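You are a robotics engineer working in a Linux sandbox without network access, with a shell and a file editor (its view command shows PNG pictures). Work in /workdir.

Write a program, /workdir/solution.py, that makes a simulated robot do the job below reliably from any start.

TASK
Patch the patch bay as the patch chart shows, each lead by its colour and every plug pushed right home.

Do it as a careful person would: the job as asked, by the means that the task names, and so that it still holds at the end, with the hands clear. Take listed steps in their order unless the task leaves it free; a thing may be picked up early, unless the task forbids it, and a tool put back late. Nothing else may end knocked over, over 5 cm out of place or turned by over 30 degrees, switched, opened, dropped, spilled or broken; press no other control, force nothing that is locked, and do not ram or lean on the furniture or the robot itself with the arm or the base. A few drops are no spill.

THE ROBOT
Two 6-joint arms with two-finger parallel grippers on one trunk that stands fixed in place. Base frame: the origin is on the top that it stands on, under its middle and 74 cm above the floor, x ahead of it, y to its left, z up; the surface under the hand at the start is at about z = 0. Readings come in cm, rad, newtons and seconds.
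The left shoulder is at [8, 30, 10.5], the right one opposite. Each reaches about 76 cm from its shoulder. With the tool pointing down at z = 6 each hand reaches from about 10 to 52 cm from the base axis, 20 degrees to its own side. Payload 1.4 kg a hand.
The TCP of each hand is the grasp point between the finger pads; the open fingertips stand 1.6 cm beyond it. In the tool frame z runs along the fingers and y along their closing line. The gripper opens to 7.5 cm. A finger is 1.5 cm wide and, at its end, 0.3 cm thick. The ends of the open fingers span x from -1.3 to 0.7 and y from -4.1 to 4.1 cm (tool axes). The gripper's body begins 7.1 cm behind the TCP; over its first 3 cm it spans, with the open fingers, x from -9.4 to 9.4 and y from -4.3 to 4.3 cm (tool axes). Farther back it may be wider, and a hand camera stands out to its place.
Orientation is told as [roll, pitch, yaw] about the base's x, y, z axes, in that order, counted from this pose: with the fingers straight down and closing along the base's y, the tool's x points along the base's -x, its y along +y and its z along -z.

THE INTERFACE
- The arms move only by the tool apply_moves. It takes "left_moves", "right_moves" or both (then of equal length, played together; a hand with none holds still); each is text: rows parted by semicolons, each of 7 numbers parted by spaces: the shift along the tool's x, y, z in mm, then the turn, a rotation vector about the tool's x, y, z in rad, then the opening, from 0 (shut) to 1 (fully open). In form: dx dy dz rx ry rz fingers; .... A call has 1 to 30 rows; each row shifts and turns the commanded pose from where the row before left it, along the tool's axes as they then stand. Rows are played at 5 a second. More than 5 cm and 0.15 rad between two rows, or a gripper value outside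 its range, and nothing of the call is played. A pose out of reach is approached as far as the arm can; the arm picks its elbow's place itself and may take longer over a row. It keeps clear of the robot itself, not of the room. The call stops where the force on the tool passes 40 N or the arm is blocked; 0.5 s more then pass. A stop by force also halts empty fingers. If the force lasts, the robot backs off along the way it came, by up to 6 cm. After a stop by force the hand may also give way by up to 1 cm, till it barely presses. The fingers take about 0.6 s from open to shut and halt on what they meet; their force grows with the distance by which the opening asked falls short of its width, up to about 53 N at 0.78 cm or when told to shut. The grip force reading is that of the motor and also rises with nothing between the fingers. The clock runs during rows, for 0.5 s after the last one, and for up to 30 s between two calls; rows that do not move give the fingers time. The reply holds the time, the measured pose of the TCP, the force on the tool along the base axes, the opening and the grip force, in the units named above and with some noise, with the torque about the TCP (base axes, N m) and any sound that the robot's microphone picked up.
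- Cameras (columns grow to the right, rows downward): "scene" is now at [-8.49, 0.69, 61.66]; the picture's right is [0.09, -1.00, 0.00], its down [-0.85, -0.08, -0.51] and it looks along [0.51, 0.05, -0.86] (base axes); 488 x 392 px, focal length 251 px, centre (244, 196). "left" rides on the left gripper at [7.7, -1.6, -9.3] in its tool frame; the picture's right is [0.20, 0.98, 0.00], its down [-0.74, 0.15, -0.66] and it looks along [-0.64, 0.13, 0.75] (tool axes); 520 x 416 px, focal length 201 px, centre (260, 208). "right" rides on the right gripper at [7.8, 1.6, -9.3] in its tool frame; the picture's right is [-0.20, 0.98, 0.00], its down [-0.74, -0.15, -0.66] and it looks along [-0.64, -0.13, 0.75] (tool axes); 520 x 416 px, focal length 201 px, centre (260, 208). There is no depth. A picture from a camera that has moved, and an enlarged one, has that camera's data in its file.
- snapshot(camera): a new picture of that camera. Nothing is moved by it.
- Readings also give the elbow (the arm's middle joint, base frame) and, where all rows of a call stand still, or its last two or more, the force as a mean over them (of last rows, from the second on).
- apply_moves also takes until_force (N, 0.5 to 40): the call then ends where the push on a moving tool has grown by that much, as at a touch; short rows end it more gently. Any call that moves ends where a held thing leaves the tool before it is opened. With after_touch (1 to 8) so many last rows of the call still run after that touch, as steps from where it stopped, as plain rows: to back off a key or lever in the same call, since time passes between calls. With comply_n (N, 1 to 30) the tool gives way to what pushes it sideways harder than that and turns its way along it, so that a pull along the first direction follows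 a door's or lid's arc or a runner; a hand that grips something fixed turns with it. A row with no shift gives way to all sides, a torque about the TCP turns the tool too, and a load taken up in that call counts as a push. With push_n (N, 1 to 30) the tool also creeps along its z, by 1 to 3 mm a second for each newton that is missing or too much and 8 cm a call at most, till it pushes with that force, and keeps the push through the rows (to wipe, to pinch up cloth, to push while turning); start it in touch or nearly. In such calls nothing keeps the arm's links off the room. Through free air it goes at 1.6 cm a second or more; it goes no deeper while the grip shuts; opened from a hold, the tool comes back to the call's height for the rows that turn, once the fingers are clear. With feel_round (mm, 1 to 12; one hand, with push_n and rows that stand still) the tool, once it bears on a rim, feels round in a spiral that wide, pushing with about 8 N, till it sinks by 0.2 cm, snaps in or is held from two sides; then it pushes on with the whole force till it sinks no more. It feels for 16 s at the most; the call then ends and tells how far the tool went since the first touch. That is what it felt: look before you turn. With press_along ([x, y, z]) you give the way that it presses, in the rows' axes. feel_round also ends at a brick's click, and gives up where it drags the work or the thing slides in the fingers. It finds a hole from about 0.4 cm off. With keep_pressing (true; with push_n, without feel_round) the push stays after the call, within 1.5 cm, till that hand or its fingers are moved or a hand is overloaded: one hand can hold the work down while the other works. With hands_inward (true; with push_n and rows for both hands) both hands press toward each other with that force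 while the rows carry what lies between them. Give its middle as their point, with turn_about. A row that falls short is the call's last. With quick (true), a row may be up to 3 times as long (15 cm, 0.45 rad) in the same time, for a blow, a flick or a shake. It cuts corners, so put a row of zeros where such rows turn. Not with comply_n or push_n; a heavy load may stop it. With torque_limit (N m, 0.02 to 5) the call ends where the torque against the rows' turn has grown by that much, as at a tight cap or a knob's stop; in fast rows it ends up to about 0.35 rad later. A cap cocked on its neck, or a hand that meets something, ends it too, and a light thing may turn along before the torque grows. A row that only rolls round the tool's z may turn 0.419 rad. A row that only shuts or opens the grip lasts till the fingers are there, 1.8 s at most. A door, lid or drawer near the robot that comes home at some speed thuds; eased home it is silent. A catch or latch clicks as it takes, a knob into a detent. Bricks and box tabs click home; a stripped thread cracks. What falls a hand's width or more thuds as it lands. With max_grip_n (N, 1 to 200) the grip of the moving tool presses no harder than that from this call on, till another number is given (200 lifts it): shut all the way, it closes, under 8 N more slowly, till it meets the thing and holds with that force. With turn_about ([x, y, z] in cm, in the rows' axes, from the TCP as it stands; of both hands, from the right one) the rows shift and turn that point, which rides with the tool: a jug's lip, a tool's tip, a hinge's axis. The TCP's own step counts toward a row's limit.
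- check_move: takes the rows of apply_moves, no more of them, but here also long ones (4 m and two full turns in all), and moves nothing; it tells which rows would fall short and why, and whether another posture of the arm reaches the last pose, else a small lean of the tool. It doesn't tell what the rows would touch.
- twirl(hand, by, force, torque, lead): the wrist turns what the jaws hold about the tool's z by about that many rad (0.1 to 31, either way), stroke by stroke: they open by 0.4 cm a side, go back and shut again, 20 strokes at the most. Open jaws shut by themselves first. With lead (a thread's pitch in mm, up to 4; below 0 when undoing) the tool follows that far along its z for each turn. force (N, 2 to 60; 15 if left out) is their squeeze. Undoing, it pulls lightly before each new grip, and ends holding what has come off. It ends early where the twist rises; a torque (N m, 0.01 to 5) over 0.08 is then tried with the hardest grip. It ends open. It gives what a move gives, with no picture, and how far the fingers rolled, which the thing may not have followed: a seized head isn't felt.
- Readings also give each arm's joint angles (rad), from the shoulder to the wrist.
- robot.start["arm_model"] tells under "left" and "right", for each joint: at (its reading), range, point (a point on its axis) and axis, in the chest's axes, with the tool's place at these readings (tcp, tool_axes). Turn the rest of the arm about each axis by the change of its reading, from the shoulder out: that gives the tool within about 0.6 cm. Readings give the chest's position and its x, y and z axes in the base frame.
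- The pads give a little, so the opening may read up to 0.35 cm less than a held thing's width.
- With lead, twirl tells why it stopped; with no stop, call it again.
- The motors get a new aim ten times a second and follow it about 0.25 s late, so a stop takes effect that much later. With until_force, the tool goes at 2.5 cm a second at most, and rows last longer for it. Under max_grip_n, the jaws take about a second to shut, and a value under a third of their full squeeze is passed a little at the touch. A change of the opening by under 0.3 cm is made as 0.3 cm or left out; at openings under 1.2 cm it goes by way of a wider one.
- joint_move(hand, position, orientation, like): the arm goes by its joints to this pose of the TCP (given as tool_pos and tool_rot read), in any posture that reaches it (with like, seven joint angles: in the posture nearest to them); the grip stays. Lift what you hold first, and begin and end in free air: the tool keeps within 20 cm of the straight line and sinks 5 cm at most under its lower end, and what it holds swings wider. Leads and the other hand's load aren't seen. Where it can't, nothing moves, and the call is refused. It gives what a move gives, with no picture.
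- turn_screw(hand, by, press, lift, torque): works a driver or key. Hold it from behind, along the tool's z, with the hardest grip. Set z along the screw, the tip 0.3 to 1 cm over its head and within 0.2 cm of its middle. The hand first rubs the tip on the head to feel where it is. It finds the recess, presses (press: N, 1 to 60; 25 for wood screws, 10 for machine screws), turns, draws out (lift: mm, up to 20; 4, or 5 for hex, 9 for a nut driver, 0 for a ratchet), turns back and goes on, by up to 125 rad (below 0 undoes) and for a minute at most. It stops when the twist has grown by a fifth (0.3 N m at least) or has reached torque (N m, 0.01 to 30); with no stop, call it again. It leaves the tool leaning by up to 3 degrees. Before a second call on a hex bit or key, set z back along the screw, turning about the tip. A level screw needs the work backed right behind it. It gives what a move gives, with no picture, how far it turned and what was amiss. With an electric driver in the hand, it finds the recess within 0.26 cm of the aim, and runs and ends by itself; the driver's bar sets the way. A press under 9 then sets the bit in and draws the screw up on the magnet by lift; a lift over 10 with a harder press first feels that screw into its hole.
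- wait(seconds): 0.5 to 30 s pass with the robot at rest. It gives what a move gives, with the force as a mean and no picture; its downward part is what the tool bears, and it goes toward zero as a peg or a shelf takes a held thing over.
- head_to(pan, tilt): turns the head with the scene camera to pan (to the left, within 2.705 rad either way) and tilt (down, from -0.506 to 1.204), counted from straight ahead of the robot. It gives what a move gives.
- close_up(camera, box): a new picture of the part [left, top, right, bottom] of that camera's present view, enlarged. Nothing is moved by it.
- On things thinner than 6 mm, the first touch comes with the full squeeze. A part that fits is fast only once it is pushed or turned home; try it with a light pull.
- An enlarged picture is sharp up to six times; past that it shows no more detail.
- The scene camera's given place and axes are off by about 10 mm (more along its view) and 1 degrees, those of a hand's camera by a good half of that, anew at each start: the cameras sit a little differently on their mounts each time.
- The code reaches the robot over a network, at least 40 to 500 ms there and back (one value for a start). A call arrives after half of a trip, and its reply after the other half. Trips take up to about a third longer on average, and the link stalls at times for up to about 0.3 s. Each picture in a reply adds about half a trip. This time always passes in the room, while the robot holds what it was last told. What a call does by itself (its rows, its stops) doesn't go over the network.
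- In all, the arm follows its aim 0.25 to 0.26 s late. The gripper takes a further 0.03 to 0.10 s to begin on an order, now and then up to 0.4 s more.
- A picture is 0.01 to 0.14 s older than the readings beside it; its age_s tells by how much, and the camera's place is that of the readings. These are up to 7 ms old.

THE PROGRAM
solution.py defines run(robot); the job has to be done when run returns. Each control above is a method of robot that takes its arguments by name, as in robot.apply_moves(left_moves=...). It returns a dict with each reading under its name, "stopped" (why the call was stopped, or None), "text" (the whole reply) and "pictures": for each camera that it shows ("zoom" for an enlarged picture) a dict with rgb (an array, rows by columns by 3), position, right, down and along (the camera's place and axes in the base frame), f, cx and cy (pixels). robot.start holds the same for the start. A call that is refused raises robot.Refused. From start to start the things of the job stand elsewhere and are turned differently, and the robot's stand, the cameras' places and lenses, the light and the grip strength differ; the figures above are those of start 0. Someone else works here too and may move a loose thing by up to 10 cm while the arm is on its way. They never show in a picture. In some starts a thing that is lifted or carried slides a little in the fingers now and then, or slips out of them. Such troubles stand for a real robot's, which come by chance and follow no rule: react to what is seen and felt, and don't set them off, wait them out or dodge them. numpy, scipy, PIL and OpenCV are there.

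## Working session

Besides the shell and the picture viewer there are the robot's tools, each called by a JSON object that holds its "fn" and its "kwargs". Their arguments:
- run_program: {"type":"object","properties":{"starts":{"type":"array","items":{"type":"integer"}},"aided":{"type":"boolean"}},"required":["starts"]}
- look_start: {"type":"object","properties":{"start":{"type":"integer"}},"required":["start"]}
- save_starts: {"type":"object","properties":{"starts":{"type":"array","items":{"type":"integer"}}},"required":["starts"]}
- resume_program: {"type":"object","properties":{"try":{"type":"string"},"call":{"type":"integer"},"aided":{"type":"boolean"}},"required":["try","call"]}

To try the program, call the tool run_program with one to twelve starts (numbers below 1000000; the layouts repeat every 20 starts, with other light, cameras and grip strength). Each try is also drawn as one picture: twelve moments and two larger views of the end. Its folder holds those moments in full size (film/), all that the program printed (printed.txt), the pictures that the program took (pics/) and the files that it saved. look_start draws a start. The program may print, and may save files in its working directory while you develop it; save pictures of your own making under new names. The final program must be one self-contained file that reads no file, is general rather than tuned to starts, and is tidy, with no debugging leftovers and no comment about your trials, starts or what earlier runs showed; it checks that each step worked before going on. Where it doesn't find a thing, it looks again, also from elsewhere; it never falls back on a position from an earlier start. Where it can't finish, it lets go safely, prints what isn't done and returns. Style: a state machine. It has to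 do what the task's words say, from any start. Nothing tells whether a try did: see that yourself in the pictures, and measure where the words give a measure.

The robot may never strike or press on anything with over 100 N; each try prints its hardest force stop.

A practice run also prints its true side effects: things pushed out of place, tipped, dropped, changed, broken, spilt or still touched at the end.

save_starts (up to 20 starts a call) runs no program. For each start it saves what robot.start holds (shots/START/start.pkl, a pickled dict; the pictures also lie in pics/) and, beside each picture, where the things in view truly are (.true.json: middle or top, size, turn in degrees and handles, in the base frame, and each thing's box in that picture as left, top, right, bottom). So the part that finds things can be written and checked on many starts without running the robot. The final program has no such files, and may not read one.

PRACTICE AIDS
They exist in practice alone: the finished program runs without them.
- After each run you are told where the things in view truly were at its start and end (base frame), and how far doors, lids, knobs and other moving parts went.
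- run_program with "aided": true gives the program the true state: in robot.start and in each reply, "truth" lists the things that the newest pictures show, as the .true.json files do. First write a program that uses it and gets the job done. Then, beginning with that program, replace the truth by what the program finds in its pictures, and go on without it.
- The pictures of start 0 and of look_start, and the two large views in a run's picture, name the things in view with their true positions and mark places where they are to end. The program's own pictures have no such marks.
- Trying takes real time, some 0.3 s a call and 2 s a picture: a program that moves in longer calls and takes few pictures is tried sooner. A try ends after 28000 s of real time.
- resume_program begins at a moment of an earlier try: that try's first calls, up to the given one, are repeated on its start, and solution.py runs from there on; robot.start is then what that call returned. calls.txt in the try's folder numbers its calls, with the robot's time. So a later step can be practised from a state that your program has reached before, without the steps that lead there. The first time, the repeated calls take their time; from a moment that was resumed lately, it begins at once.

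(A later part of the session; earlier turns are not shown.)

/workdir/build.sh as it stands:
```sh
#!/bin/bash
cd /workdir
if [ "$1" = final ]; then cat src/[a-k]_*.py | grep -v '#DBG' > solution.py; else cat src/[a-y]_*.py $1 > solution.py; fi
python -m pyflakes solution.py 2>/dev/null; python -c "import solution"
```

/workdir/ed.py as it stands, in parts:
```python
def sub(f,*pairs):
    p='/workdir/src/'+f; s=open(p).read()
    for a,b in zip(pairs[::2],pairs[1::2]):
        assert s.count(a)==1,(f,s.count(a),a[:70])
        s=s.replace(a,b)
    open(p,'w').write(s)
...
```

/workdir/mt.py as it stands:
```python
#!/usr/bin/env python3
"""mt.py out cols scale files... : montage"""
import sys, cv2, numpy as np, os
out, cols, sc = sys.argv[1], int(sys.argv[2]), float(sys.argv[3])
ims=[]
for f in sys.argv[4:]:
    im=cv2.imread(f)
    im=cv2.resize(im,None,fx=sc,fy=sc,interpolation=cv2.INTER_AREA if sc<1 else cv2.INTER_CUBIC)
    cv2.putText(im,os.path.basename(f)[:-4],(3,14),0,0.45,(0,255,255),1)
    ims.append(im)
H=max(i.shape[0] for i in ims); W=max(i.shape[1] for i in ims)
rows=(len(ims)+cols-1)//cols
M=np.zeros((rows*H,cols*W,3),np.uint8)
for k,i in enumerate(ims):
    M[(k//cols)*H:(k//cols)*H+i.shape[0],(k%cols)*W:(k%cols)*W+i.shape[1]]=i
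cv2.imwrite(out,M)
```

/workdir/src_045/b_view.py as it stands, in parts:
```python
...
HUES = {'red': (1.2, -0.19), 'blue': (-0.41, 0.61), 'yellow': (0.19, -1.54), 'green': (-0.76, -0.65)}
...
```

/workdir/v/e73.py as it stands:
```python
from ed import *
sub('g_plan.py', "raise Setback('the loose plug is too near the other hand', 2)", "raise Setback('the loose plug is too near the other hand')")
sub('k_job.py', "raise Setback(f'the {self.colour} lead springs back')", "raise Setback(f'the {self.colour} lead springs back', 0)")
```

```bash
cd /workdir && rm -f v/a.png; python3 mt.py v/a.png 4 0.85 runs/046_start108/m06[2348]_offer.jpg runs/046_start288/m04[0-9]_*.jpg runs/046_start288/m05[0-3]_*.jpg >/dev/null; ls runs/046_start288/m04*jpg runs/046_start288/m05[0-3]*jpg | wc -l; rm -f v/a.png; python3 mt.py v/a.png 4 0.85 runs/046_start108/m06[2348]_offer.jpg runs/046_start288/m03[456]_*.jpg runs/046_start288/m049*.jpg runs/046_start288/m05[0-3]_*.jpg; sed -n 318,333p runs/046_start108/log.txt | cut -c1-200;  sed -n 165,290p runs/046_start288/log.txt | cut -c1-190
```

```text
14
press 18 snap 2.26 3.01
===== RELEASE red (0 0) 381.60
  mv 384.4 l [38.17 11.06  8.3 ] lag [-0.28  0.17 -0.31] F [ 5 -2  1] gap 1.25
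  mv 385.8 l [38.17 11.08  8.29] lag [-0.28  0.15 -0.3 ] F [ 2 -1  0] gap 2.46
follow 0.89 stayed
  pic 61 jack
jack True 14.10 0.05 tip [ 0.29 -0.07 -3.21] root [ 0.26 -0.08 -0.21] skew [0.51 1.57 0.  ]
released 3.02
  mv 388.4 l [36.94 11.72 15.42] lag [-0.06 -0.09  0.25] F [-1  0 -2] gap 2.46
===== OFFER red (0 0) 388.40
  mv 391.1 l [28.83 27.86 20.23] lag [0.01 0.16 0.29] F [-2 -3 -4] gap 2.46
meeting [24.  6. 12.] -70
  mv 395.0 r [24.06  5.79 11.91] lag [-0.48  0.19 -0.61] F [ 0 -1  2] gap 0.51
===== TAKE red (0 0) 395.00
  mv 399.0 l [22.81 11.38 14.91] lag [-0.05 -0.16 -0.32] F [ 3 -1  2] gap 7.49
sight (0.87 0.89 0.76 0.89) [ 0.52  0.15 -0.69] [-0.03 -0.33 -0.94] (49 60 73 81 85 79 64 58 55)
  mv 164.4 l [19.91 14.7  14.58] lag [-0.06  0.05 -0.48] F [5 3 4] gap 2.83
sight (0.76 0.70 0.70 0.71) [-0.13  0.19  0.17] [ 0.02 -0.2  -0.98] (46 46 54 55 56 59 51 55 52)
  pic 32 offer
offer [-1.24 -0.18  2.15] [ 0.54 -0.03  0.84]
  mv 167.7 l [19.45 13.18 14.27] lag [ 0.29 -0.66  0.34] F [ 0  4 -1] gap 2.83
sight (0.81 0.80 0.82 0.70) [-0.07  0.02 -0.3 ] [-0.02 -0.22 -0.98] (51 50 57 65 69 68 67 57 55)
  pic 33 offer
offer [-0.13 -0.03  1.04] [ 0.5  -0.03  0.87]
  mv 170.4 l [19.51 13.11 13.96] lag [ 0.06 -0.53  0.39] F [-3  2 -2] gap 2.83
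sight (0.71 0.72 0.72 0.72) [ 0.15 -0.03  0.04] [-0.18 -0.24 -0.95] (38 30 28 32 37 32 32 31 34)
  pic 34 offer
offer [-0.34  0.08  0.75] [ 0.44 -0.16  0.88]
  mv 173.7 l [19.31 12.96 13.94] lag [ 0.43 -0.37  0.41] F [-4  2 -3] gap 2.83
sight (0.74 0.73 0.75 0.73) [-0.08  0.07 -0.19] [-0.05 -0.6  -0.8 ] (44 63 59 56 49 54 48 37 37)
  pic 35 offer
offer [-0.06  0.26  0.68] [0.08 0.19 0.98]
  mv 176.9 l [19.36 12.84 14.09] lag [ 0.35 -0.17  0.23] F [-4  6  1] gap 1.54
  mv 178.2 r [18.54 11.79 12.05] lag [-0.54  0.48 -0.22] F [ 3 -5  1] gap 2.46
  mv 179.4 r [18.67 10.31 12.3 ] lag [-0.48 -5.87  0.5 ] F [ 0 -2  0] gap 2.51 stops so far: 1, the hardest at 40 N stopped in row 3 (left hand): the force on the tool passed its limit at 40
SETBACK TAKE a move was cut short: stopped in row 3 (left hand): the force on the tool passed its limit at 40 N (the readings are from after the stop); the commanded pose is now the measured
===== RECOVER red None 179.40
  mv 180.3 r [18.67 10.32 12.3 ] lag [ 0.   -0.01  0.  ] F [-1 -4  0] gap 2.51 stops so far: 1, the hardest at 40 N
  mv 181.4 r [18.66 10.32 12.3 ] lag [ 0.01 -0.01  0.  ] F [-1 -4  0] gap 2.51 stops so far: 1, the hardest at 40 N
  mv 183.1 r [18.52  5.72 13.42] lag [-0.17 -0.69 -0.38] F [ 0  4 -3] gap 2.51 stops so far: 1, the hardest at 40 N
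  mv 188.9 r [ 25.56 -29.79  32.05] lag [ 0.31 -0.2  -0.03] F [ 0 -4  5] gap 2.51 stops so far: 1, the hardest at 40 N
  mv 190.1 l [19.45 11.59 14.78] lag [ 0.    0.54 -0.26] F [5 1 2] gap 1.27 stops so far: 1, the hardest at 40 N
===== DRAW red None 190.10
draw [ 19.83 -18.52  33.52] -70 [20.    9.35  7.74] -90 [ 0.   -0.71 -0.71] likely [20.  -9.   0.7] False
  mv 193.0 l [18.22  2.16 21.05] lag [ 1.57 -0.22 -0.5 ] F [-2  3 -3] gap 1.27 stops so far: 1, the hardest at 40 N
  mv 195.6 l [19.26 -7.16 26.78] lag [ 0.52 -0.24 -0.5 ] F [-1  4 -5] gap 1.27 stops so far: 1, the hardest at 40 N
  mv 198.1 l [ 19.41 -16.39  32.61] lag [ 0.39 -0.29 -0.6 ] F [-1  6 -5] gap 1.27 stops so far: 1, the hardest at 40 N
  mv 199.4 l [ 19.49 -18.9   34.14] lag [ 0.33 -0.09 -0.7 ] F [-1  6 -5] gap 1.27 stops so far: 1, the hardest at 40 N
  mv 202.3 l [ 19.53 -18.93  33.61] lag [ 0.3   0.41 -0.09] F [ 0  0 -1] gap 1.27 stops so far: 1, the hardest at 40 N
  mv 209.1 l [20.06  8.77  7.98] lag [-0.33  0.83 -0.34] F [ 2 -3  1] gap 1.27 stops so far: 1, the hardest at 40 N
  pic 36 survey
  pic 37 survey
loose ((r (15.80 0.90 0.70) -120 0.97))
drawn [-4.23  9.89  0.  ] -30 [ 8.11 -4.23  0.  ]
  mv 211.6 l [19.9   8.72  9.2 ] lag [0.05 0.1  0.34] F [ 2 -3 -1] gap 1.27 stops so far: 1, the hardest at 40 N
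  pic 38 survey
  pic 39 survey
loose ((r (16.10 1.60 0.70) -128 0.93) (r (26.00 12.10 0.70) 53 0.41))
drawn [-3.86 10.61  0.  ] -38 [ 7.39 -3.86  0.  ]
===== STRETCH red None 211.60
stretch 6.50 [14.3  -0.8   1.57] [ 0.16  0.21 -0.97] [ 24.68 -18.39   2.57] [ 23.21 -10.02   1.87] [-0.04  0.25 -0.97] clear 0.50
  mv 217.7 r [13.04 -2.81  8.36] lag [-0.56  0.32 -0.34] F [ 0 -4 -1] gap 6.51 stops so far: 1, the hardest at 40 N
  pic 40 clamp
  mv 220.0 r [14.72 -0.26  4.23] lag [ 0.41  0.39 -3.48] F [0 0 1] gap 6.51 right hand out of reach, approached as far as the arm can: row 6 (row 6: the arm would meet the other arm; short b
  mv 221.5 r [14.69 -0.23  4.23] lag [ 0.18 -0.08 -1.45] F [-1  0  1] gap 0.00 stops so far: 1, the hardest at 40 N
  mv 223.1 r [14.66 -0.23  4.09] lag [ 0.21 -0.08 -1.31] F [ 0 -1  1] gap 6.51 stops so far: 1, the hardest at 40 N
  mv 224.4 r [15.36  0.78  4.4 ] lag [ 0.98  0.94 -3.67] F [-2 -3  0] gap 6.51 right hand out of reach, approached as far as the arm can: row 3 (row 3: the arm would meet the other arm; shor
  mv 225.9 r [15.44  1.01  4.42] lag [ 0.72  0.8  -1.61] F [0 0 1] gap 0.00 stops so far: 1, the hardest at 40 N
  mv 227.5 r [15.41  0.97  4.4 ] lag [ 0.75  0.84 -1.59] F [ 0 -2 -1] gap 6.55 stops so far: 1, the hardest at 40 N
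SETBACK STRETCH the right hand misses the loose red plug
===== RECOVER red None 227.50
  mv 228.4 r [14.88  0.47  5.76] lag [ 0.53  0.5  -1.36] F [3 5 1] gap 6.55 stops so far: 1, the hardest at 40 N
  mv 229.7 r [14.79  0.4   5.73] lag [ 0.62  0.57 -1.33] F [2 3 0] gap 2.55 stops so far: 1, the hardest at 40 N
  mv 231.2 r [12.96 -2.06 11.9 ] lag [ 0.64  1.03 -0.91] F [ 2  0 -2] gap 2.55 stops so far: 1, the hardest at 40 N
  mv 236.2 r [ 24.75 -30.5   32.71] lag [ 1.12  0.51 -0.69] F [0 3 1] gap 2.55 stops so far: 1, the hardest at 40 N
  mv 237.2 l [19.87  8.65  8.94] lag [0.02 0.1  0.17] F [-1  2 -1] gap 1.27 stops so far: 1, the hardest at 40 N
===== DRAW red None 237.20
draw [21.86 -9.62 33.6 ] -70 [22.15 17.87  7.8 ] -40 [ 0.  0. -1.] likely [18.14 10.61  0.7 ] True
  mv 243.4 l [20.47  4.35 14.17] lag [-0.09 -0.09  0.47] F [-1  2 -3] gap 1.27 stops so far: 1, the hardest at 40 N
  mv 245.9 l [20.98 -0.06 20.13] lag [-0.15 -0.02  0.27] F [ 0  4 -4] gap 1.27 stops so far: 1, the hardest at 40 N
  mv 248.4 l [21.36 -4.29 25.86] lag [-0.08 -0.12  0.28] F [ 0  3 -4] gap 1.27 stops so far: 1, the hardest at 40 N
  mv 250.9 l [21.85 -8.76 31.74] lag [-0.12  0.02  0.13] F [ 0  2 -4] gap 1.27 stops so far: 1, the hardest at 40 N
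  mv 252.3 l [21.98 -9.81 33.31] lag [-0.14 -0.   -0.01] F [-1  4 -7] gap 1.27 stops so far: 1, the hardest at 40 N
  mv 255.2 l [21.96 -9.68 33.3 ] lag [-0.1   0.06  0.3 ] F [-1  2 -3] gap 1.27 stops so far: 1, the hardest at 40 N
  mv 261.9 l [22.05 17.7   7.67] lag [0.15 0.13 0.13] F [-4  0 -3] gap 1.27 stops so far: 1, the hardest at 40 N
  pic 41 survey
  pic 42 survey
loose ((r (18.80 9.80 0.70) -112 0.85))
drawn [ 0.65 -0.83  0.  ] 15 [ 8.22 -3.2   0.  ]
  mv 266.9 l [22.02 17.54  9.12] lag [0.04 0.14 0.09] F [3 0 2] gap 1.27 stops so far: 1, the hardest at 40 N
  pic 43 survey
  pic 44 survey
loose ((r (18.70 10.00 0.70) -120 0.89) (r (28.60 22.50 0.70) 60 0.46))
drawn [ 0.52 -0.59  0.  ] 8 [ 7.98 -3.33  0.  ]
===== STRETCH red None 266.90
stretch 6.50 [17.08  7.26  1.57] [ 0.21  0.37 -0.91] [ 22.02 -10.14   2.57] [22.02 -1.64  1.87] [ 0.    0.42 -0.91] clear 2.76
  mv 273.3 r [15.16  3.61  7.31] lag [-0.16  0.79  0.09] F [ 0 -4 -1] gap 6.55 stops so far: 1, the hardest at 40 N
  pic 45 clamp
  mv 276.7 r [17.63  9.08  2.47] lag [ 0.12 -0.78 -1.84] F [-1  1  8] gap 6.53 stops so far: 1, the hardest at 40 N
  mv 278.3 r [17.37  9.43  2.4 ] lag [ 0.38 -1.13 -1.77] F [-1 -1  7] gap 1.27 stops so far: 1, the hardest at 40 N
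  mv 285.0 r [23.53 -2.8   7.03] lag [-1.51 -7.34 -4.46] F [-3 14  3] gap 1.27 stops so far: 1, the hardest at 40 N
  mv 287.1 r [23.53 -2.8   6.98] lag [-1.51 -7.34 -4.41] F [-3 13  3] gap 1.27 stops so far: 1, the hardest at 40 N
  pic 46 stretched
  mv 290.4 r [22.25  0.14  2.92] lag [-0.25 -1.74 -1.23] F [-2 -2  1] gap 1.27 stops so far: 1, the hardest at 40 N
  mv 291.7 r [22.02 -0.94  2.37] lag [-0.02 -0.66 -0.68] F [-1 -2  0] gap 3.45 stops so far: 1, the hardest at 40 N
  mv 293.4 r [21.89 -4.71  8.83] lag [ 0.23 -0.13  0.17] F [-1  0 -3] gap 3.45 stops so far: 1, the hardest at 40 N
  pic 47 survey
  pic 48 survey
loose ((r (22.60 3.10 0.70) -98 0.92) (r (29.10 22.20 0.70) 60 0.50))
drawn [0.6  1.59 0.  ] -8 [14.87  0.62  0.  ]
===== APPROACH red None 293.40
grasp True -2.80 right [22.06 -1.08  1.6 ] [ 0.01  0.1  -0.99] 2.20 bias [0. 0. 0.]
  mv 296.9 r [22.51  1.61  9.25] lag [-0.13  0.09 -0.51] F [-2 -4 -1] gap 3.45 stops so far: 1, the hardest at 40 N
  pic 49 hover
hover (((-0.40 1.80 -0.00) -98 0.94))
===== PICK red None 296.90
grasp True -2.80 right [22.06 -1.08  1.6 ] [ 0.01  0.1  -0.99] 2.20 bias [-0.41  1.82 -0.  ]
  mv 299.1 r [21.53  0.63  4.26] lag [-0.2  -0.05 -0.01] F [4 4 0] gap 3.45 stops so far: 1, the hardest at 40 N
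lying (0.79 0.79 0.79 0.79 0.79 0.78 0.79 0.78 0.78 0.78 0.76 0.67) ([22.11  4.29  0.77] [-0.06 -0.97 -0.24])
  pic 50 lying
grasp True -2.80 right [22.36 -1.2   1.57] [ 0.02  0.34 -0.94] 2.20 bias [-0.5   1.16  0.  ]
  mv 303.1 r [21.83  0.45  2.15] lag [-0.09 -0.34 -1.53] F [0 0 8] gap 2.14 stops so far: 1, the hardest at 40 N
  mv 304.4 r [22.03  0.57  2.15] lag [-0.29 -0.46 -1.53] F [ 0 -1  8] gap 0.48 stops so far: 1, the hardest at 40 N
  mv 305.7 r [22.01  0.37  4.83] lag [0.2  0.16 0.66] F [ 0  0 -3] gap 0.48 stops so far: 1, the hardest at 40 N
===== AIM red None 305.70
wait [25.57 -7.99 15.  ] [ 0.21  0.37 -0.91]
  mv 311.0 r [26.23 -6.49 15.98] lag [-0.53 -1.68 -0.36] F [-1  3 -1] gap 0.48 stops so far: 1, the hardest at 40 N
  mv 311.0 l [30.5  12.73 18.24] lag [ 0.1   1.07 -0.29] F [-7  2 -5] gap 1.27 stops so far: 1, the hardest at 40 N
follow 0.25 hidden 0.64 0.37
  pic 51 held
search 3 16.30 22.30 12.90 [ 1.   -1.49  0.1 ] [-0.51 -1.53  0.07]
  pic 52 panel
wait [26.2  -9.35 12.  ] [ 0.21  0.37 -0.91]
  mv 314.8 r [27.73 -7.44 13.87] lag [-1.55 -1.98 -1.78] F [4 8 2] gap 0.48 stops so far: 1, the hardest at 40 N
  mv 314.8 l [36.73 10.28 17.72] lag [ 1.59  1.43 -0.07] F [-9 -2 -5] gap 1.27 stops so far: 1, the hardest at 40 N
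follow 0.17 hidden 0.59 0.45
  pic 53 held
SETBACK AIM the red plug isn't to be seen in the fingers
===== RECOVER red (0 0) 314.80
  mv 316.5 r [27.77 -7.37 13.96] lag [-0.04 -0.07 -0.09] F [2 6 0] gap 0.48 stops so far: 1, the hardest at 40 N
  mv 317.4 l [36.51 10.35 17.67] lag [ 0.22 -0.07  0.05] F [-2 -6  1] gap 1.27 stops so far: 1, the hardest at 40 N
===== AIM red (0 0) 317.40
```

View /workdir/v/a.png

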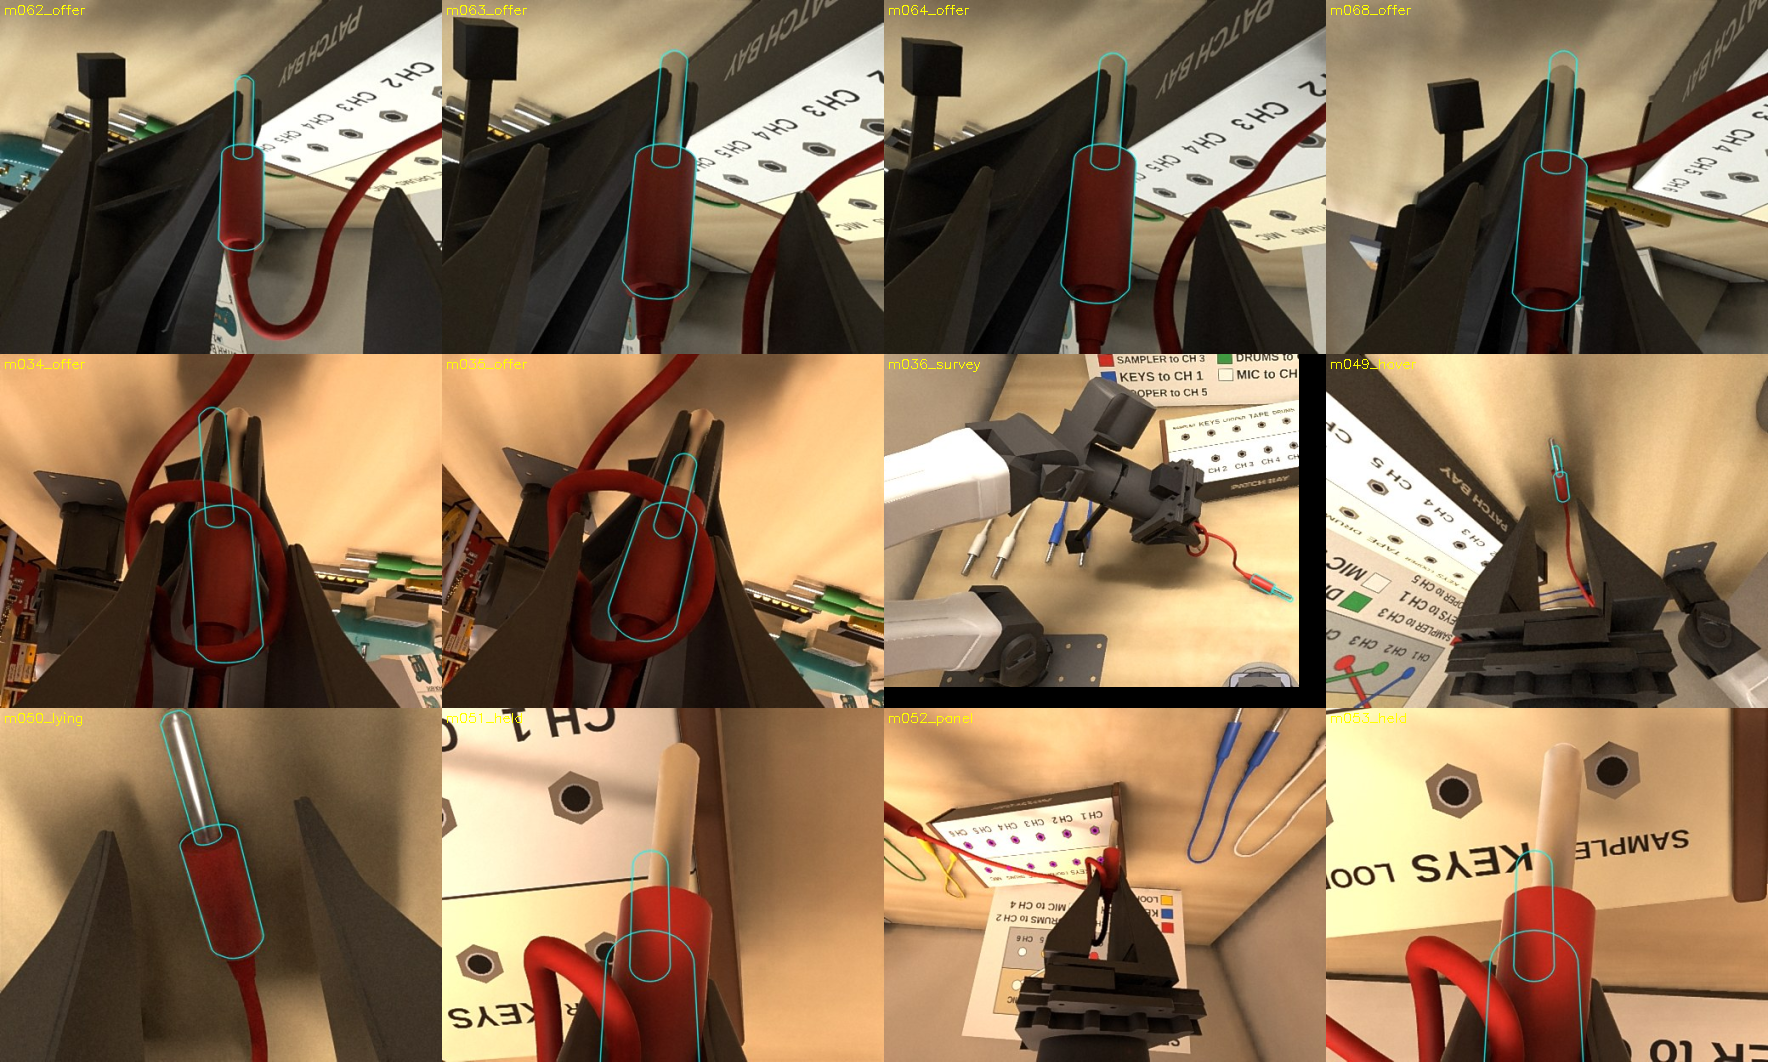

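```bash
cd /workdir && grep -h -o "passed its limit at [0-9]* N" runs/*/calls.txt | sort | uniq -c; grep -n "limit at \(4[5-9]\|[5-9][0-9]\|1[0-9][0-9]\) N" runs/*/log.txt | grep " mv" | cut -c1-170; grep -h "NOTE gap" runs/0[34]*/log.txt | awk '{print $3}' | sort -n | tr '\n' ' '; grep -h "===== TAKE" runs/0[34]*/log.txt | wc -l; grep -h -o "grip_force: [0-9.]*" runs/04*/calls.txt | head -3; head -c 1500 runs/046_start108/calls.txt
```

```text
runs/040_start106/log.txt:952:  mv 836.0 l [22.06 13.63 12.03] lag [ -4.12 -13.56   0.84] F [0 0 3] gap 0.50 stops so far: 1, the hardest at 45 N stopped in row 13 (left 
runs/041_start112/log.txt:768:  mv 721.0 r [14.27 -9.75  9.73] lag [ 5.76  5.4  -5.72] F [-1 -2  6] gap 3.46 stops so far: 3, the hardest at 50 N stopped in row 4 (right 
runs/041_start112/log.txt:827:  mv 816.8 r [ 22.11 -12.64   7.69] lag [-3.09  0.28 -4.2 ] F [ 0 -3  3] gap 3.46 stops so far: 4, the hardest at 50 N stopped in row 3 (rig
runs/046_start108/log.txt:344:  mv 408.2 l [24.99  6.72 13.91] lag [ 0.51 -0.24  0.09] F [ 1 -1  1] gap 2.11 stops so far: 1, the hardest at 67 N stopped in row 1 (left h
0.38 1.62 1.65 1.68 1.77 1.80 1.83 1.87 1.91 1.91 2.00 2.03 2.08 2.11 2.11 2.24 2.30 2.32 2.38 2.38 2.42 2.52 2.57 2.60 2.73 2.87 2.95 3.08 4.63 432
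1 0.2 s check_move
2 4.0 s apply_moves
3 5.1 s apply_moves
4 5.4 s close_up
5 7.0 s apply_moves
6 7.3 s close_up
7 7.7 s check_move
8 11.4 s apply_moves
9 12.6 s apply_moves
10 12.8 s close_up
11 14.4 s apply_moves
12 14.7 s close_up
13 16.1 s head_to
14 16.4 s snapshot
15 16.8 s snapshot
16 17.9 s close_up
17 18.7 s close_up
18 19.1 s close_up
19 19.8 s close_up
20 20.2 s close_up
21 21.2 s check_move
22 25.4 s apply_moves
23 25.6 s snapshot
24 28.2 s apply_moves
25 28.5 s close_up
26 31.7 s apply_moves
27 32.6 s apply_moves
28 34.0 s apply_moves
29 35.3 s apply_moves
30 35.8 s check_move
31 38.3 s apply_moves
32 39.8 s apply_moves
33 41.6 s apply_moves
34 43.0 s apply_moves
35 43.2 s check_move
36 47.2 s apply_moves
37 47.4 s close_up
38 48.1 s close_up
39 48.4 s close_up
40 49.7 s check_move
41 54.8 s apply_moves
42 55.1 s snapshot
43 57.8 s apply_moves
44 58.0 s close_up
45 61.1 s apply_moves
46 62.5 s apply_moves
47 63.9 s apply_moves
48 64.3 s check_move
49 68.4 s apply_moves
50 68.7 s check_move
51 73.8 s apply_moves
52 74.0 s close_up
53 77.6 s apply_moves
54 77.8 s close_up
55 80.4 s apply_moves
56 80.7 s close_up
57 83.2 s apply_moves
58 83.4 s close_up
59 85.7 s apply_moves
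60 85.9 s close_up
61 88.7 s apply_moves
62 90.0 s apply_moves
63 92.2 s apply_moves
64 92.4 s check_move
65 95.0 s apply_moves
66 95.2 s close_up
67 98.3 s apply_moves
68 98.5 s close_up
69 101.4 s apply_moves
70 101.7 s close_up
71 104.3 s apply_moves
72 105.7 s apply_moves
73 107.4 s apply_mo
```

```bash
cd /workdir && cp -r src src_046 && ./build.sh final && cat > v/unused.py <<'E'
import ast, re, collections
src=open('solution.py').read(); t=ast.parse(src)
words=collections.Counter(re.findall(r'[A-Za-z_]\w*', re.sub(r'#.*','',src)))
names=set()
for n in ast.walk(t):
    if isinstance(n,(ast.FunctionDef,ast.ClassDef)): names.add(n.name)
    if isinstance(n,ast.alias): names.add(n.asname or n.name)
    if isinstance(n,ast.Attribute) and isinstance(n.ctx,ast.Store): names.add(n.attr)
for n in t.body:
    if isinstance(n,ast.Assign):
        for x in ast.walk(n):
            if isinstance(x,ast.Name) and isinstance(x.ctx,ast.Store): names.add(x.id)
print('once:',[n for n in names if words[n]<2])
# attributes only stored
loads={n.attr for n in ast.walk(t) if isinstance(n,ast.Attribute) and isinstance(n.ctx,ast.Load)}
print('stored only:',{n.attr for n in ast.walk(t) if isinstance(n,ast.Attribute) and isinstance(n.ctx,ast.Store)}-loads)
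for f in ast.walk(t):
    if isinstance(f,ast.FunctionDef):
        st={x.id for x in ast.walk(f) if isinstance(x,ast.Name) and isinstance(x.ctx,ast.Store)}|{a.arg for a in f.args.args}
        ld={x.id for x in ast.walk(f) if isinstance(x,ast.Name) and isinstance(x.ctx,ast.Load)}
        u=st-ld-{'_','self'}
        if u: print(f.name,f.lineno,u)
import builtins, solution
for x in ast.walk(t):
    pass
alln={x.id for x in ast.walk(t) if isinstance(x,ast.Name) and isinstance(x.ctx,ast.Store)}|{a.arg for f in ast.walk(t) if isinstance(f,(ast.FunctionDef,ast.Lambda)) for a in f.args.args+([f.args.vararg] if f.args.vararg else [])}|names|set(dir(builtins))|{h.name for h in ast.walk(t) if isinstance(h,ast.ExceptHandler)}
print('undefined:',{x.id for x in ast.walk(t) if isinstance(x,ast.Name)}-alln)
E
PYTHONPATH=. python3 v/unused.py; wc solution.py; grep -n -i "note\b\|note(\|mark(\|DBG\|pickle\|open(\|imwrite\|truth\|trial\|start [0-9]" solution.py; awk 'length>140' solution.py | wc -l; grep -n "^\s*#" solution.py | cut -c1-170
```

```text
once: ['approach', 'COLOURS', 'release', 'offer', 'press', 'survey', 'regrip', 'revisit', 'enter', 'set_up', 'recover']
stored only: set()
finger_tips 637 {'count'}
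  2537  16421 131588 solution.py
2
24:# A plug: a pin, then a barrel. It is told by the barrel's middle and the direction of the pin.
28:# Their profiles, as (place along the axis, radius).
33:# The bay, in its own axes: x to the back, y to the left, z up, from the middle of the panel.
84:# ---------------------------------------------------------------- pictures
86:# Colours as (log R/G, log B/G), counted from neutral grey.
157:            # The side of an upright plug is lit from the table and takes on its hue.
160:            # Shade is lit from the table, and makes both the wood and a white thing warmer.
183:# ---------------------------------------------------------------- plugs
277:    # The rim of the shaded rear face doesn't stand out, and fingers hide the sides of a held barrel.
448:# ---------------------------------------------------------------- the bay
451:# Patches of the panel that are matched one by one, as (x, y, half height, half width): jacks, then labels.
555:# ---------------------------------------------------------------- the chart, the wall, the fingers
651:# ---------------------------------------------------------------- the arms
763:        # What a step may raise when it fails, or when a picture makes no sense.
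903:# ---------------------------------------------------------------- planning
918:# How far from there it may land, as (along the lead, across it, turned by), and how much each case counts.
924:# Balls that the robot keeps its hands out of: the arms' feet and the mast.
980:        # The robot guards its own limbs against a coarser shape of the hand.
1193:            # The fingertips may graze the bay's wall to get in behind a barrel.
1199:                # Fingers that lean over the barrel leave little room for those of the other hand.
1437:# ---------------------------------------------------------------- looking
1770:# ---------------------------------------------------------------- the job
1820:        # The lead in hand: its colour, the plug to pick and how, where the rest of it lies and how it was laid out.
1822:        # The plug being plugged in: its jack, the hand's bearing, and how deep it is in.
1847:    # -- what is known
1886:    # -- moving about
1930:    # -- finding out what to do next
1972:        # The loose plug is out of reach or sight: its lead is unplugged to draw it into the open.
1998:            # A gleam on a dark gripper can look like a white plug.
2035:                    # The lead's bend turns with the plug, and its other end should not come round toward the bay.
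2060:    # -- picking up
2129:                # The fingers' slanted edges have met the barrel.
2173:    # -- handing over
2230:        # Wide fingers pass a cable that leans aside, but take in one that hangs down again, and may meet the giver's.
2262:        # It goes up in stages, so that a lead that is hooked somewhere is noticed before it drags the bay.
2290:        # Such a lead tends to stand its plug on the tip, which is then nearer to the taker than it seems from above.
2310:    # -- plugging in
2397:        # The arm bends under the push, so the panel seems to be elsewhere for that long.
2399:        # The hardest pushes could squash a cable under the barrel, so they are left for a plug that has stalled often.
2407:            # The hand has sunk as far as the plug, but for what the plug may have slid in the fingers.
2495:    # -- after a setbackTraceback (most recent call last):
  File "/workdir/v/unused.py", line 23, in <module>
    import builtins, solution
  File "/workdir/solution.py", line 16, in <module>
    import cv2
ModuleNotFoundError: No module named 'cv2'
```

```bash
cd /workdir && sed -i 's/import builtins, solution/import builtins/' v/unused.py && grep -n "COLOURS" src/* ; grep -n "def finger_tips" -A 14 src/e_chart.py; awk 'length>140 {print FILENAME": "FNR": "$0}' solution.py; sed -n 200,352p src/h_eyes.py | grep -v '#DBG'
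```

```text
src/b_view.py:6:COLOURS = (*HUES, 'white')
83:def finger_tips(view, other, down):
84-    """The pixels of both fingertips' ends, from left to right; `other` shows the fingers elsewhere."""
85-    darker = cv2.GaussianBlur(other.grey - view.grey, (0, 0), 1.0)
86-    level = max(np.percentile(darker, 96), 0.4)
87-    count, labels, stats, _ = cv2.connectedComponentsWithStats((darker > 0.45 * level).astype(np.uint8))
88-    tips = []
89-    for label in 1 + np.argsort(-stats[1:, cv2.CC_STAT_AREA])[:2]:
90-        pixels = np.argwhere(labels == label)[:, ::-1]
91-        depth = pixels @ down
92-        end = pixels[depth < depth.min() + 0.01 * view.f]
93-        tips.append(end.mean(axis=0) - (np.mean(end @ down) - depth.min()) * down)
94-    return sorted(tips, key=lambda tip: tip[0])
95-
96-
solution.py: 1338:         picks = [across_plug(Plug(places[k], about_z(swing) @ aways[k], 0.0), PIN_GRIP, 1, 0, 0) for places, swing in zip(ends, landings[:, 2])]
solution.py: 1600:         return 0.04 * np.sum((centres - guess.centre) ** 2, axis=1) / reach ** 2 + 1 - axes @ guess.axis + 1.5 * ((axes - guess.axis) @ sight) ** 2
class Held:
    """The plug in the hand that plugs it in, in that tool's axes, as its camera shows it."""

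    def __init__(self, arm, colour, plug):
        self.arm, self.colour, self.plug = arm, colour, plug
        self.views, self.clarity = [], 0.0     # the close looks since it last moved, and the best one's score

    @property
    def root(self):
        return self.plug.centre + BARREL_HALF * self.plug.axis

    @property
    def tip(self):
        return self.plug.centre + TIP * self.plug.axis

    def follow(self, view, creeping):
        """Finds the barrel's front again. Tells whether it shows.

        Where a cable hides its rim, the plug is taken to have stayed, or at most to have crept a little.
        """
        like = view.likeness(self.colour, upright=True)
        stayed = rim_share(view, like, self.plug)
        if stayed > 0.5:
            return True
        guesses = [self.plug._replace(centre=self.plug.centre + d * self.plug.axis) for d in (0, -0.5, 0.5, -1.0, 1.0)]
        fits = [fit_plug(view, like, self.plug, (0.3, 0.03), (0.25, 0.12, 0.08), True)]
        fits += [fit_plug(view, like, guess, (0.4, 0.08), held=True) for guess in guesses]
        shares = [rim_share(view, like, fit) for fit in fits]
        best = np.argmax(np.add(shares, [0.1, 0, 0, 0, 0, 0]))
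        fit = fits[best]
        if shares[best] < max(0.7, stayed + 0.3) or fit.score < 0.65:
            fit = fits[0]
            jump = np.cross(fit.centre + BARREL_HALF * fit.axis - self.root, unit(self.root - view.eye))
            if not creeping or fit.score < 0.4 or np.linalg.norm(jump) > 0.3:
                return False
        self.plug, self.views = fit, []
        return True

    def measure(self):
        """Looks closely at the plug while its tip is in free air. A look that is partly blocked doesn't replace a clear one."""
        if not 0.9 < self.arm.gap < 1.6:
            raise Setback(f'the {self.colour} plug has left the fingers')
        view = self.arm.look([self.root - self.plug.axis, self.root + PIN_LENGTH * HELD_AXES[-1]], 0.9)
        if not self.follow(view, not self.views):
            return
        like = view.likeness(self.colour, upright=True)
        barrels = fit_leans(view, like, self.plug, HELD_AXES, True)
        clarity, known = max(barrel.score for barrel in barrels), self.clarity * bool(self.views)
        if clarity < known - 0.03:
            return
        self.views, self.clarity = self.views + [view], max(clarity, known)
        fits = [(barrel.score, aim_at_tip(self.views, barrel, 0.035)) for barrel in barrels if barrel.score > clarity - 0.17]
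        plug = max(fits, key=lambda fit: 1.5 * fit[0] + fit[1].score - 0.2 * np.linalg.norm(fit[1].axis - self.plug.axis))[1]
        self.plug = aim_at_tip(self.views, fit_plug(view, like, plug, (0.5, 0.003), (0.08,), True), 0.03)


class Target:
    """A jack as the plugging hand's camera shows it.

    The hand is turned a few degrees from its readings; `skew` is that turn, found by the level panel.
    """

    def __init__(self, arm, room, print_, jack):
        self.arm, self.room, self.print_, self.jack = arm, room, print_, jack
        self.panel, self.skew = room.bay, np.eye(3)

    @property
    def mouth(self):
        return self.panel.p + self.panel.R @ JACKS[self.jack]

    @property
    def hand(self):
        pose = self.arm.pose
        return Pose(pose.p, self.skew @ pose.R)

    def offset(self, point):
        """Where a point of the tool is, from the jack's mouth."""
        return self.hand.p + self.hand.R @ point - self.mouth

    def depth(self, plug):
        """How deep a held plug is in the jack, by where the camera's line to the barrel's rim passes over it."""
        eye = self.offset(self.arm.lens.eye + self.arm.mount)
        rim = self.offset(plug.centre + BARREL_HALF * plug.axis) + BARREL_RADIUS * heading(bearing(eye))
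        return PIN_LENGTH - eye[2] + (eye[2] - rim[2]) * (np.hypot(*eye[:2]) - BARREL_RADIUS) / flat_distance(rim, eye)

    def standing(self, depth):
        """A plug that stands so deep in the jack, in the tool's axes."""
        return within(Plug(self.mouth + (TIP - depth) * UP, -UP, 1.0), self.hand)

    def pose(self, plug, yaw, height, aside=0.0):
        """The pose to ask of the arm for the plug's tip to stand at that height over the jack."""
        pose = over_jack(self.panel, self.jack, plug, yaw, height)
        return Pose(pose.p + aside, self.skew.T @ pose.R)

    def adopt(self, panel, hand):
        upright = turn_onto(panel.R[:, 2], UP)
        self.skew = upright @ self.skew
        self.panel = Pose(hand.p + upright @ (panel.p - hand.p), upright @ panel.R)

    def search(self):
        """Finds the panel in the whole picture, though the bay may have been moved. Tells whether it did."""
        def merit(fit):
            return fit[1] + 2.5 * ends_seen(view, fit[0]) + (flat_distance(fit[0].p, self.panel.p) < 2.8)

        hand, patches = self.hand, JACK_PATCHES + LABEL_PATCHES
        view = self.arm.look().placed(hand)
        found = [fit_panel(view, self.print_, patches, self.panel, (1, 0.05))]
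        for reach, yaws in ((3, (-4, 0, 4)), (13, range(-20, 21, 5))):
            turns = [turn(np.radians(angles)) for angles in itertools.product((-4, 0, 4), (-4, 0, 4), yaws)]
            poses = [Pose(hand.p + Q @ (self.panel.p - hand.p), Q @ self.panel.R) for Q in turns]
            found.append(locate_panel(view, self.print_, poses, reach, (1.0, 0.06)))
            best = max(found, key=lambda fit: fit[1])[0]
            found += [fit_panel(view, self.print_, patches, shifted(best, y * best.R[:, 1]), (1, 0.03)) for y in (-8, -4, 4, 8)]
            found.sort(key=merit, reverse=True)
            panel, worth = found[0]
            rival = max([merit(fit) for fit in found if flat_distance(fit[0].p, panel.p) > 2], default=0)
            if worth > 3.2 and merit(found[0]) > max(rival + 1.5, 7):
                self.adopt(panel, hand)
                return True
        return False

    def look(self, held=None, creeping=False):
        """A look at the jack and a plug at it. Tells whether the panel is about where it was thought to be."""
        hand = self.hand
        inward = self.panel.p + self.panel.R @ (JACKS[self.jack] * [0, 0.7, 0])
        spots = (np.array([self.mouth, inward]) - hand.p) @ hand.R
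        close = self.arm.look([*spots, HOLD + HELD.axis], 3.0)
        if held is not None:
            held.follow(close, creeping)
        patches = JACK_PATCHES + LABEL_PATCHES
        fits = [fit_panel(close.placed(hand), self.print_, patches, self.panel, (0.5, 0.015))]
        if fits[0][1] < 4:
            fits.append(fit_panel(self.arm.look().placed(hand), self.print_, patches, self.panel, (0.5, 0.015)))
        panel, worth = max(fits, key=lambda fit: fit[1])
        shift = np.linalg.norm(panel.p + panel.R @ JACKS[self.jack] - self.mouth)
        found = worth > 1.3 and shift < 0.25 + 0.3 * worth
        if found:
            self.adopt(panel, hand)
        return found
```

```bash
cd /workdir && cat > v/e74.py <<'E'
from ed import *
sub('b_view.py', "COLOURS = (*HUES, 'white')\n", "")
sub('e_chart.py', "    count, labels, stats, _ = cv2.connectedComponentsWithStats((darker", "    _, labels, stats, _ = cv2.connectedComponentsWithStats((darker")
sub('g_plan.py', "PIN_GRIP, 1, 0, 0) for places, swing in zip(ends, landings[:, 2])]", "PIN_GRIP, 1, 0, 0)\n                 for places, swing in zip(ends, landings[:, 2])]")
sub('h_eyes.py', "        return 0.04 * np.sum((centres - guess.centre) ** 2, axis=1) / reach ** 2 + 1 - axes @ guess.axis + 1.5 * ((axes - guess.axis) @ sight) ** 2",
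 "        return (0.04 * np.sum((centres - guess.centre) ** 2, axis=1) / reach ** 2\n                + 1 - axes @ guess.axis + 1.5 * ((axes - guess.axis) @ sight) ** 2)")
E
PYTHONPATH=. python3 v/e74.py && ./build.sh final && python3 v/unused.py && cp solution.py final_047.py && md5sum solution.py && python3 - <<'E'
import re
s=open('/workdir/solution.py').read()
print(len(re.findall(r'\n\n\n\n',s)), repr(s[-80:]))
E
grep -h "#DBG" src/[a-k]*.py | grep -v "^\s*\(note\|mark\|note_move\)("
```

```text
once: ['offer', 'revisit', 'approach', 'set_up', 'recover', 'survey', 'press', 'enter', 'release', 'regrip']
stored only: set()
undefined: set()
45e97ae90882c5d014aa503b60fc87ce  solution.py
0 '    return False\n        return True\n\n\ndef run(robot):\n    Patcher(robot).run()\n'
        for view in views: mark(view, 'survey', [p for _, p in self.room.loose], whole=True)  #DBG
        self.target.look(self.held, True); note('released', round(self.target.depth(self.held.plug), 2))  #DBG
```

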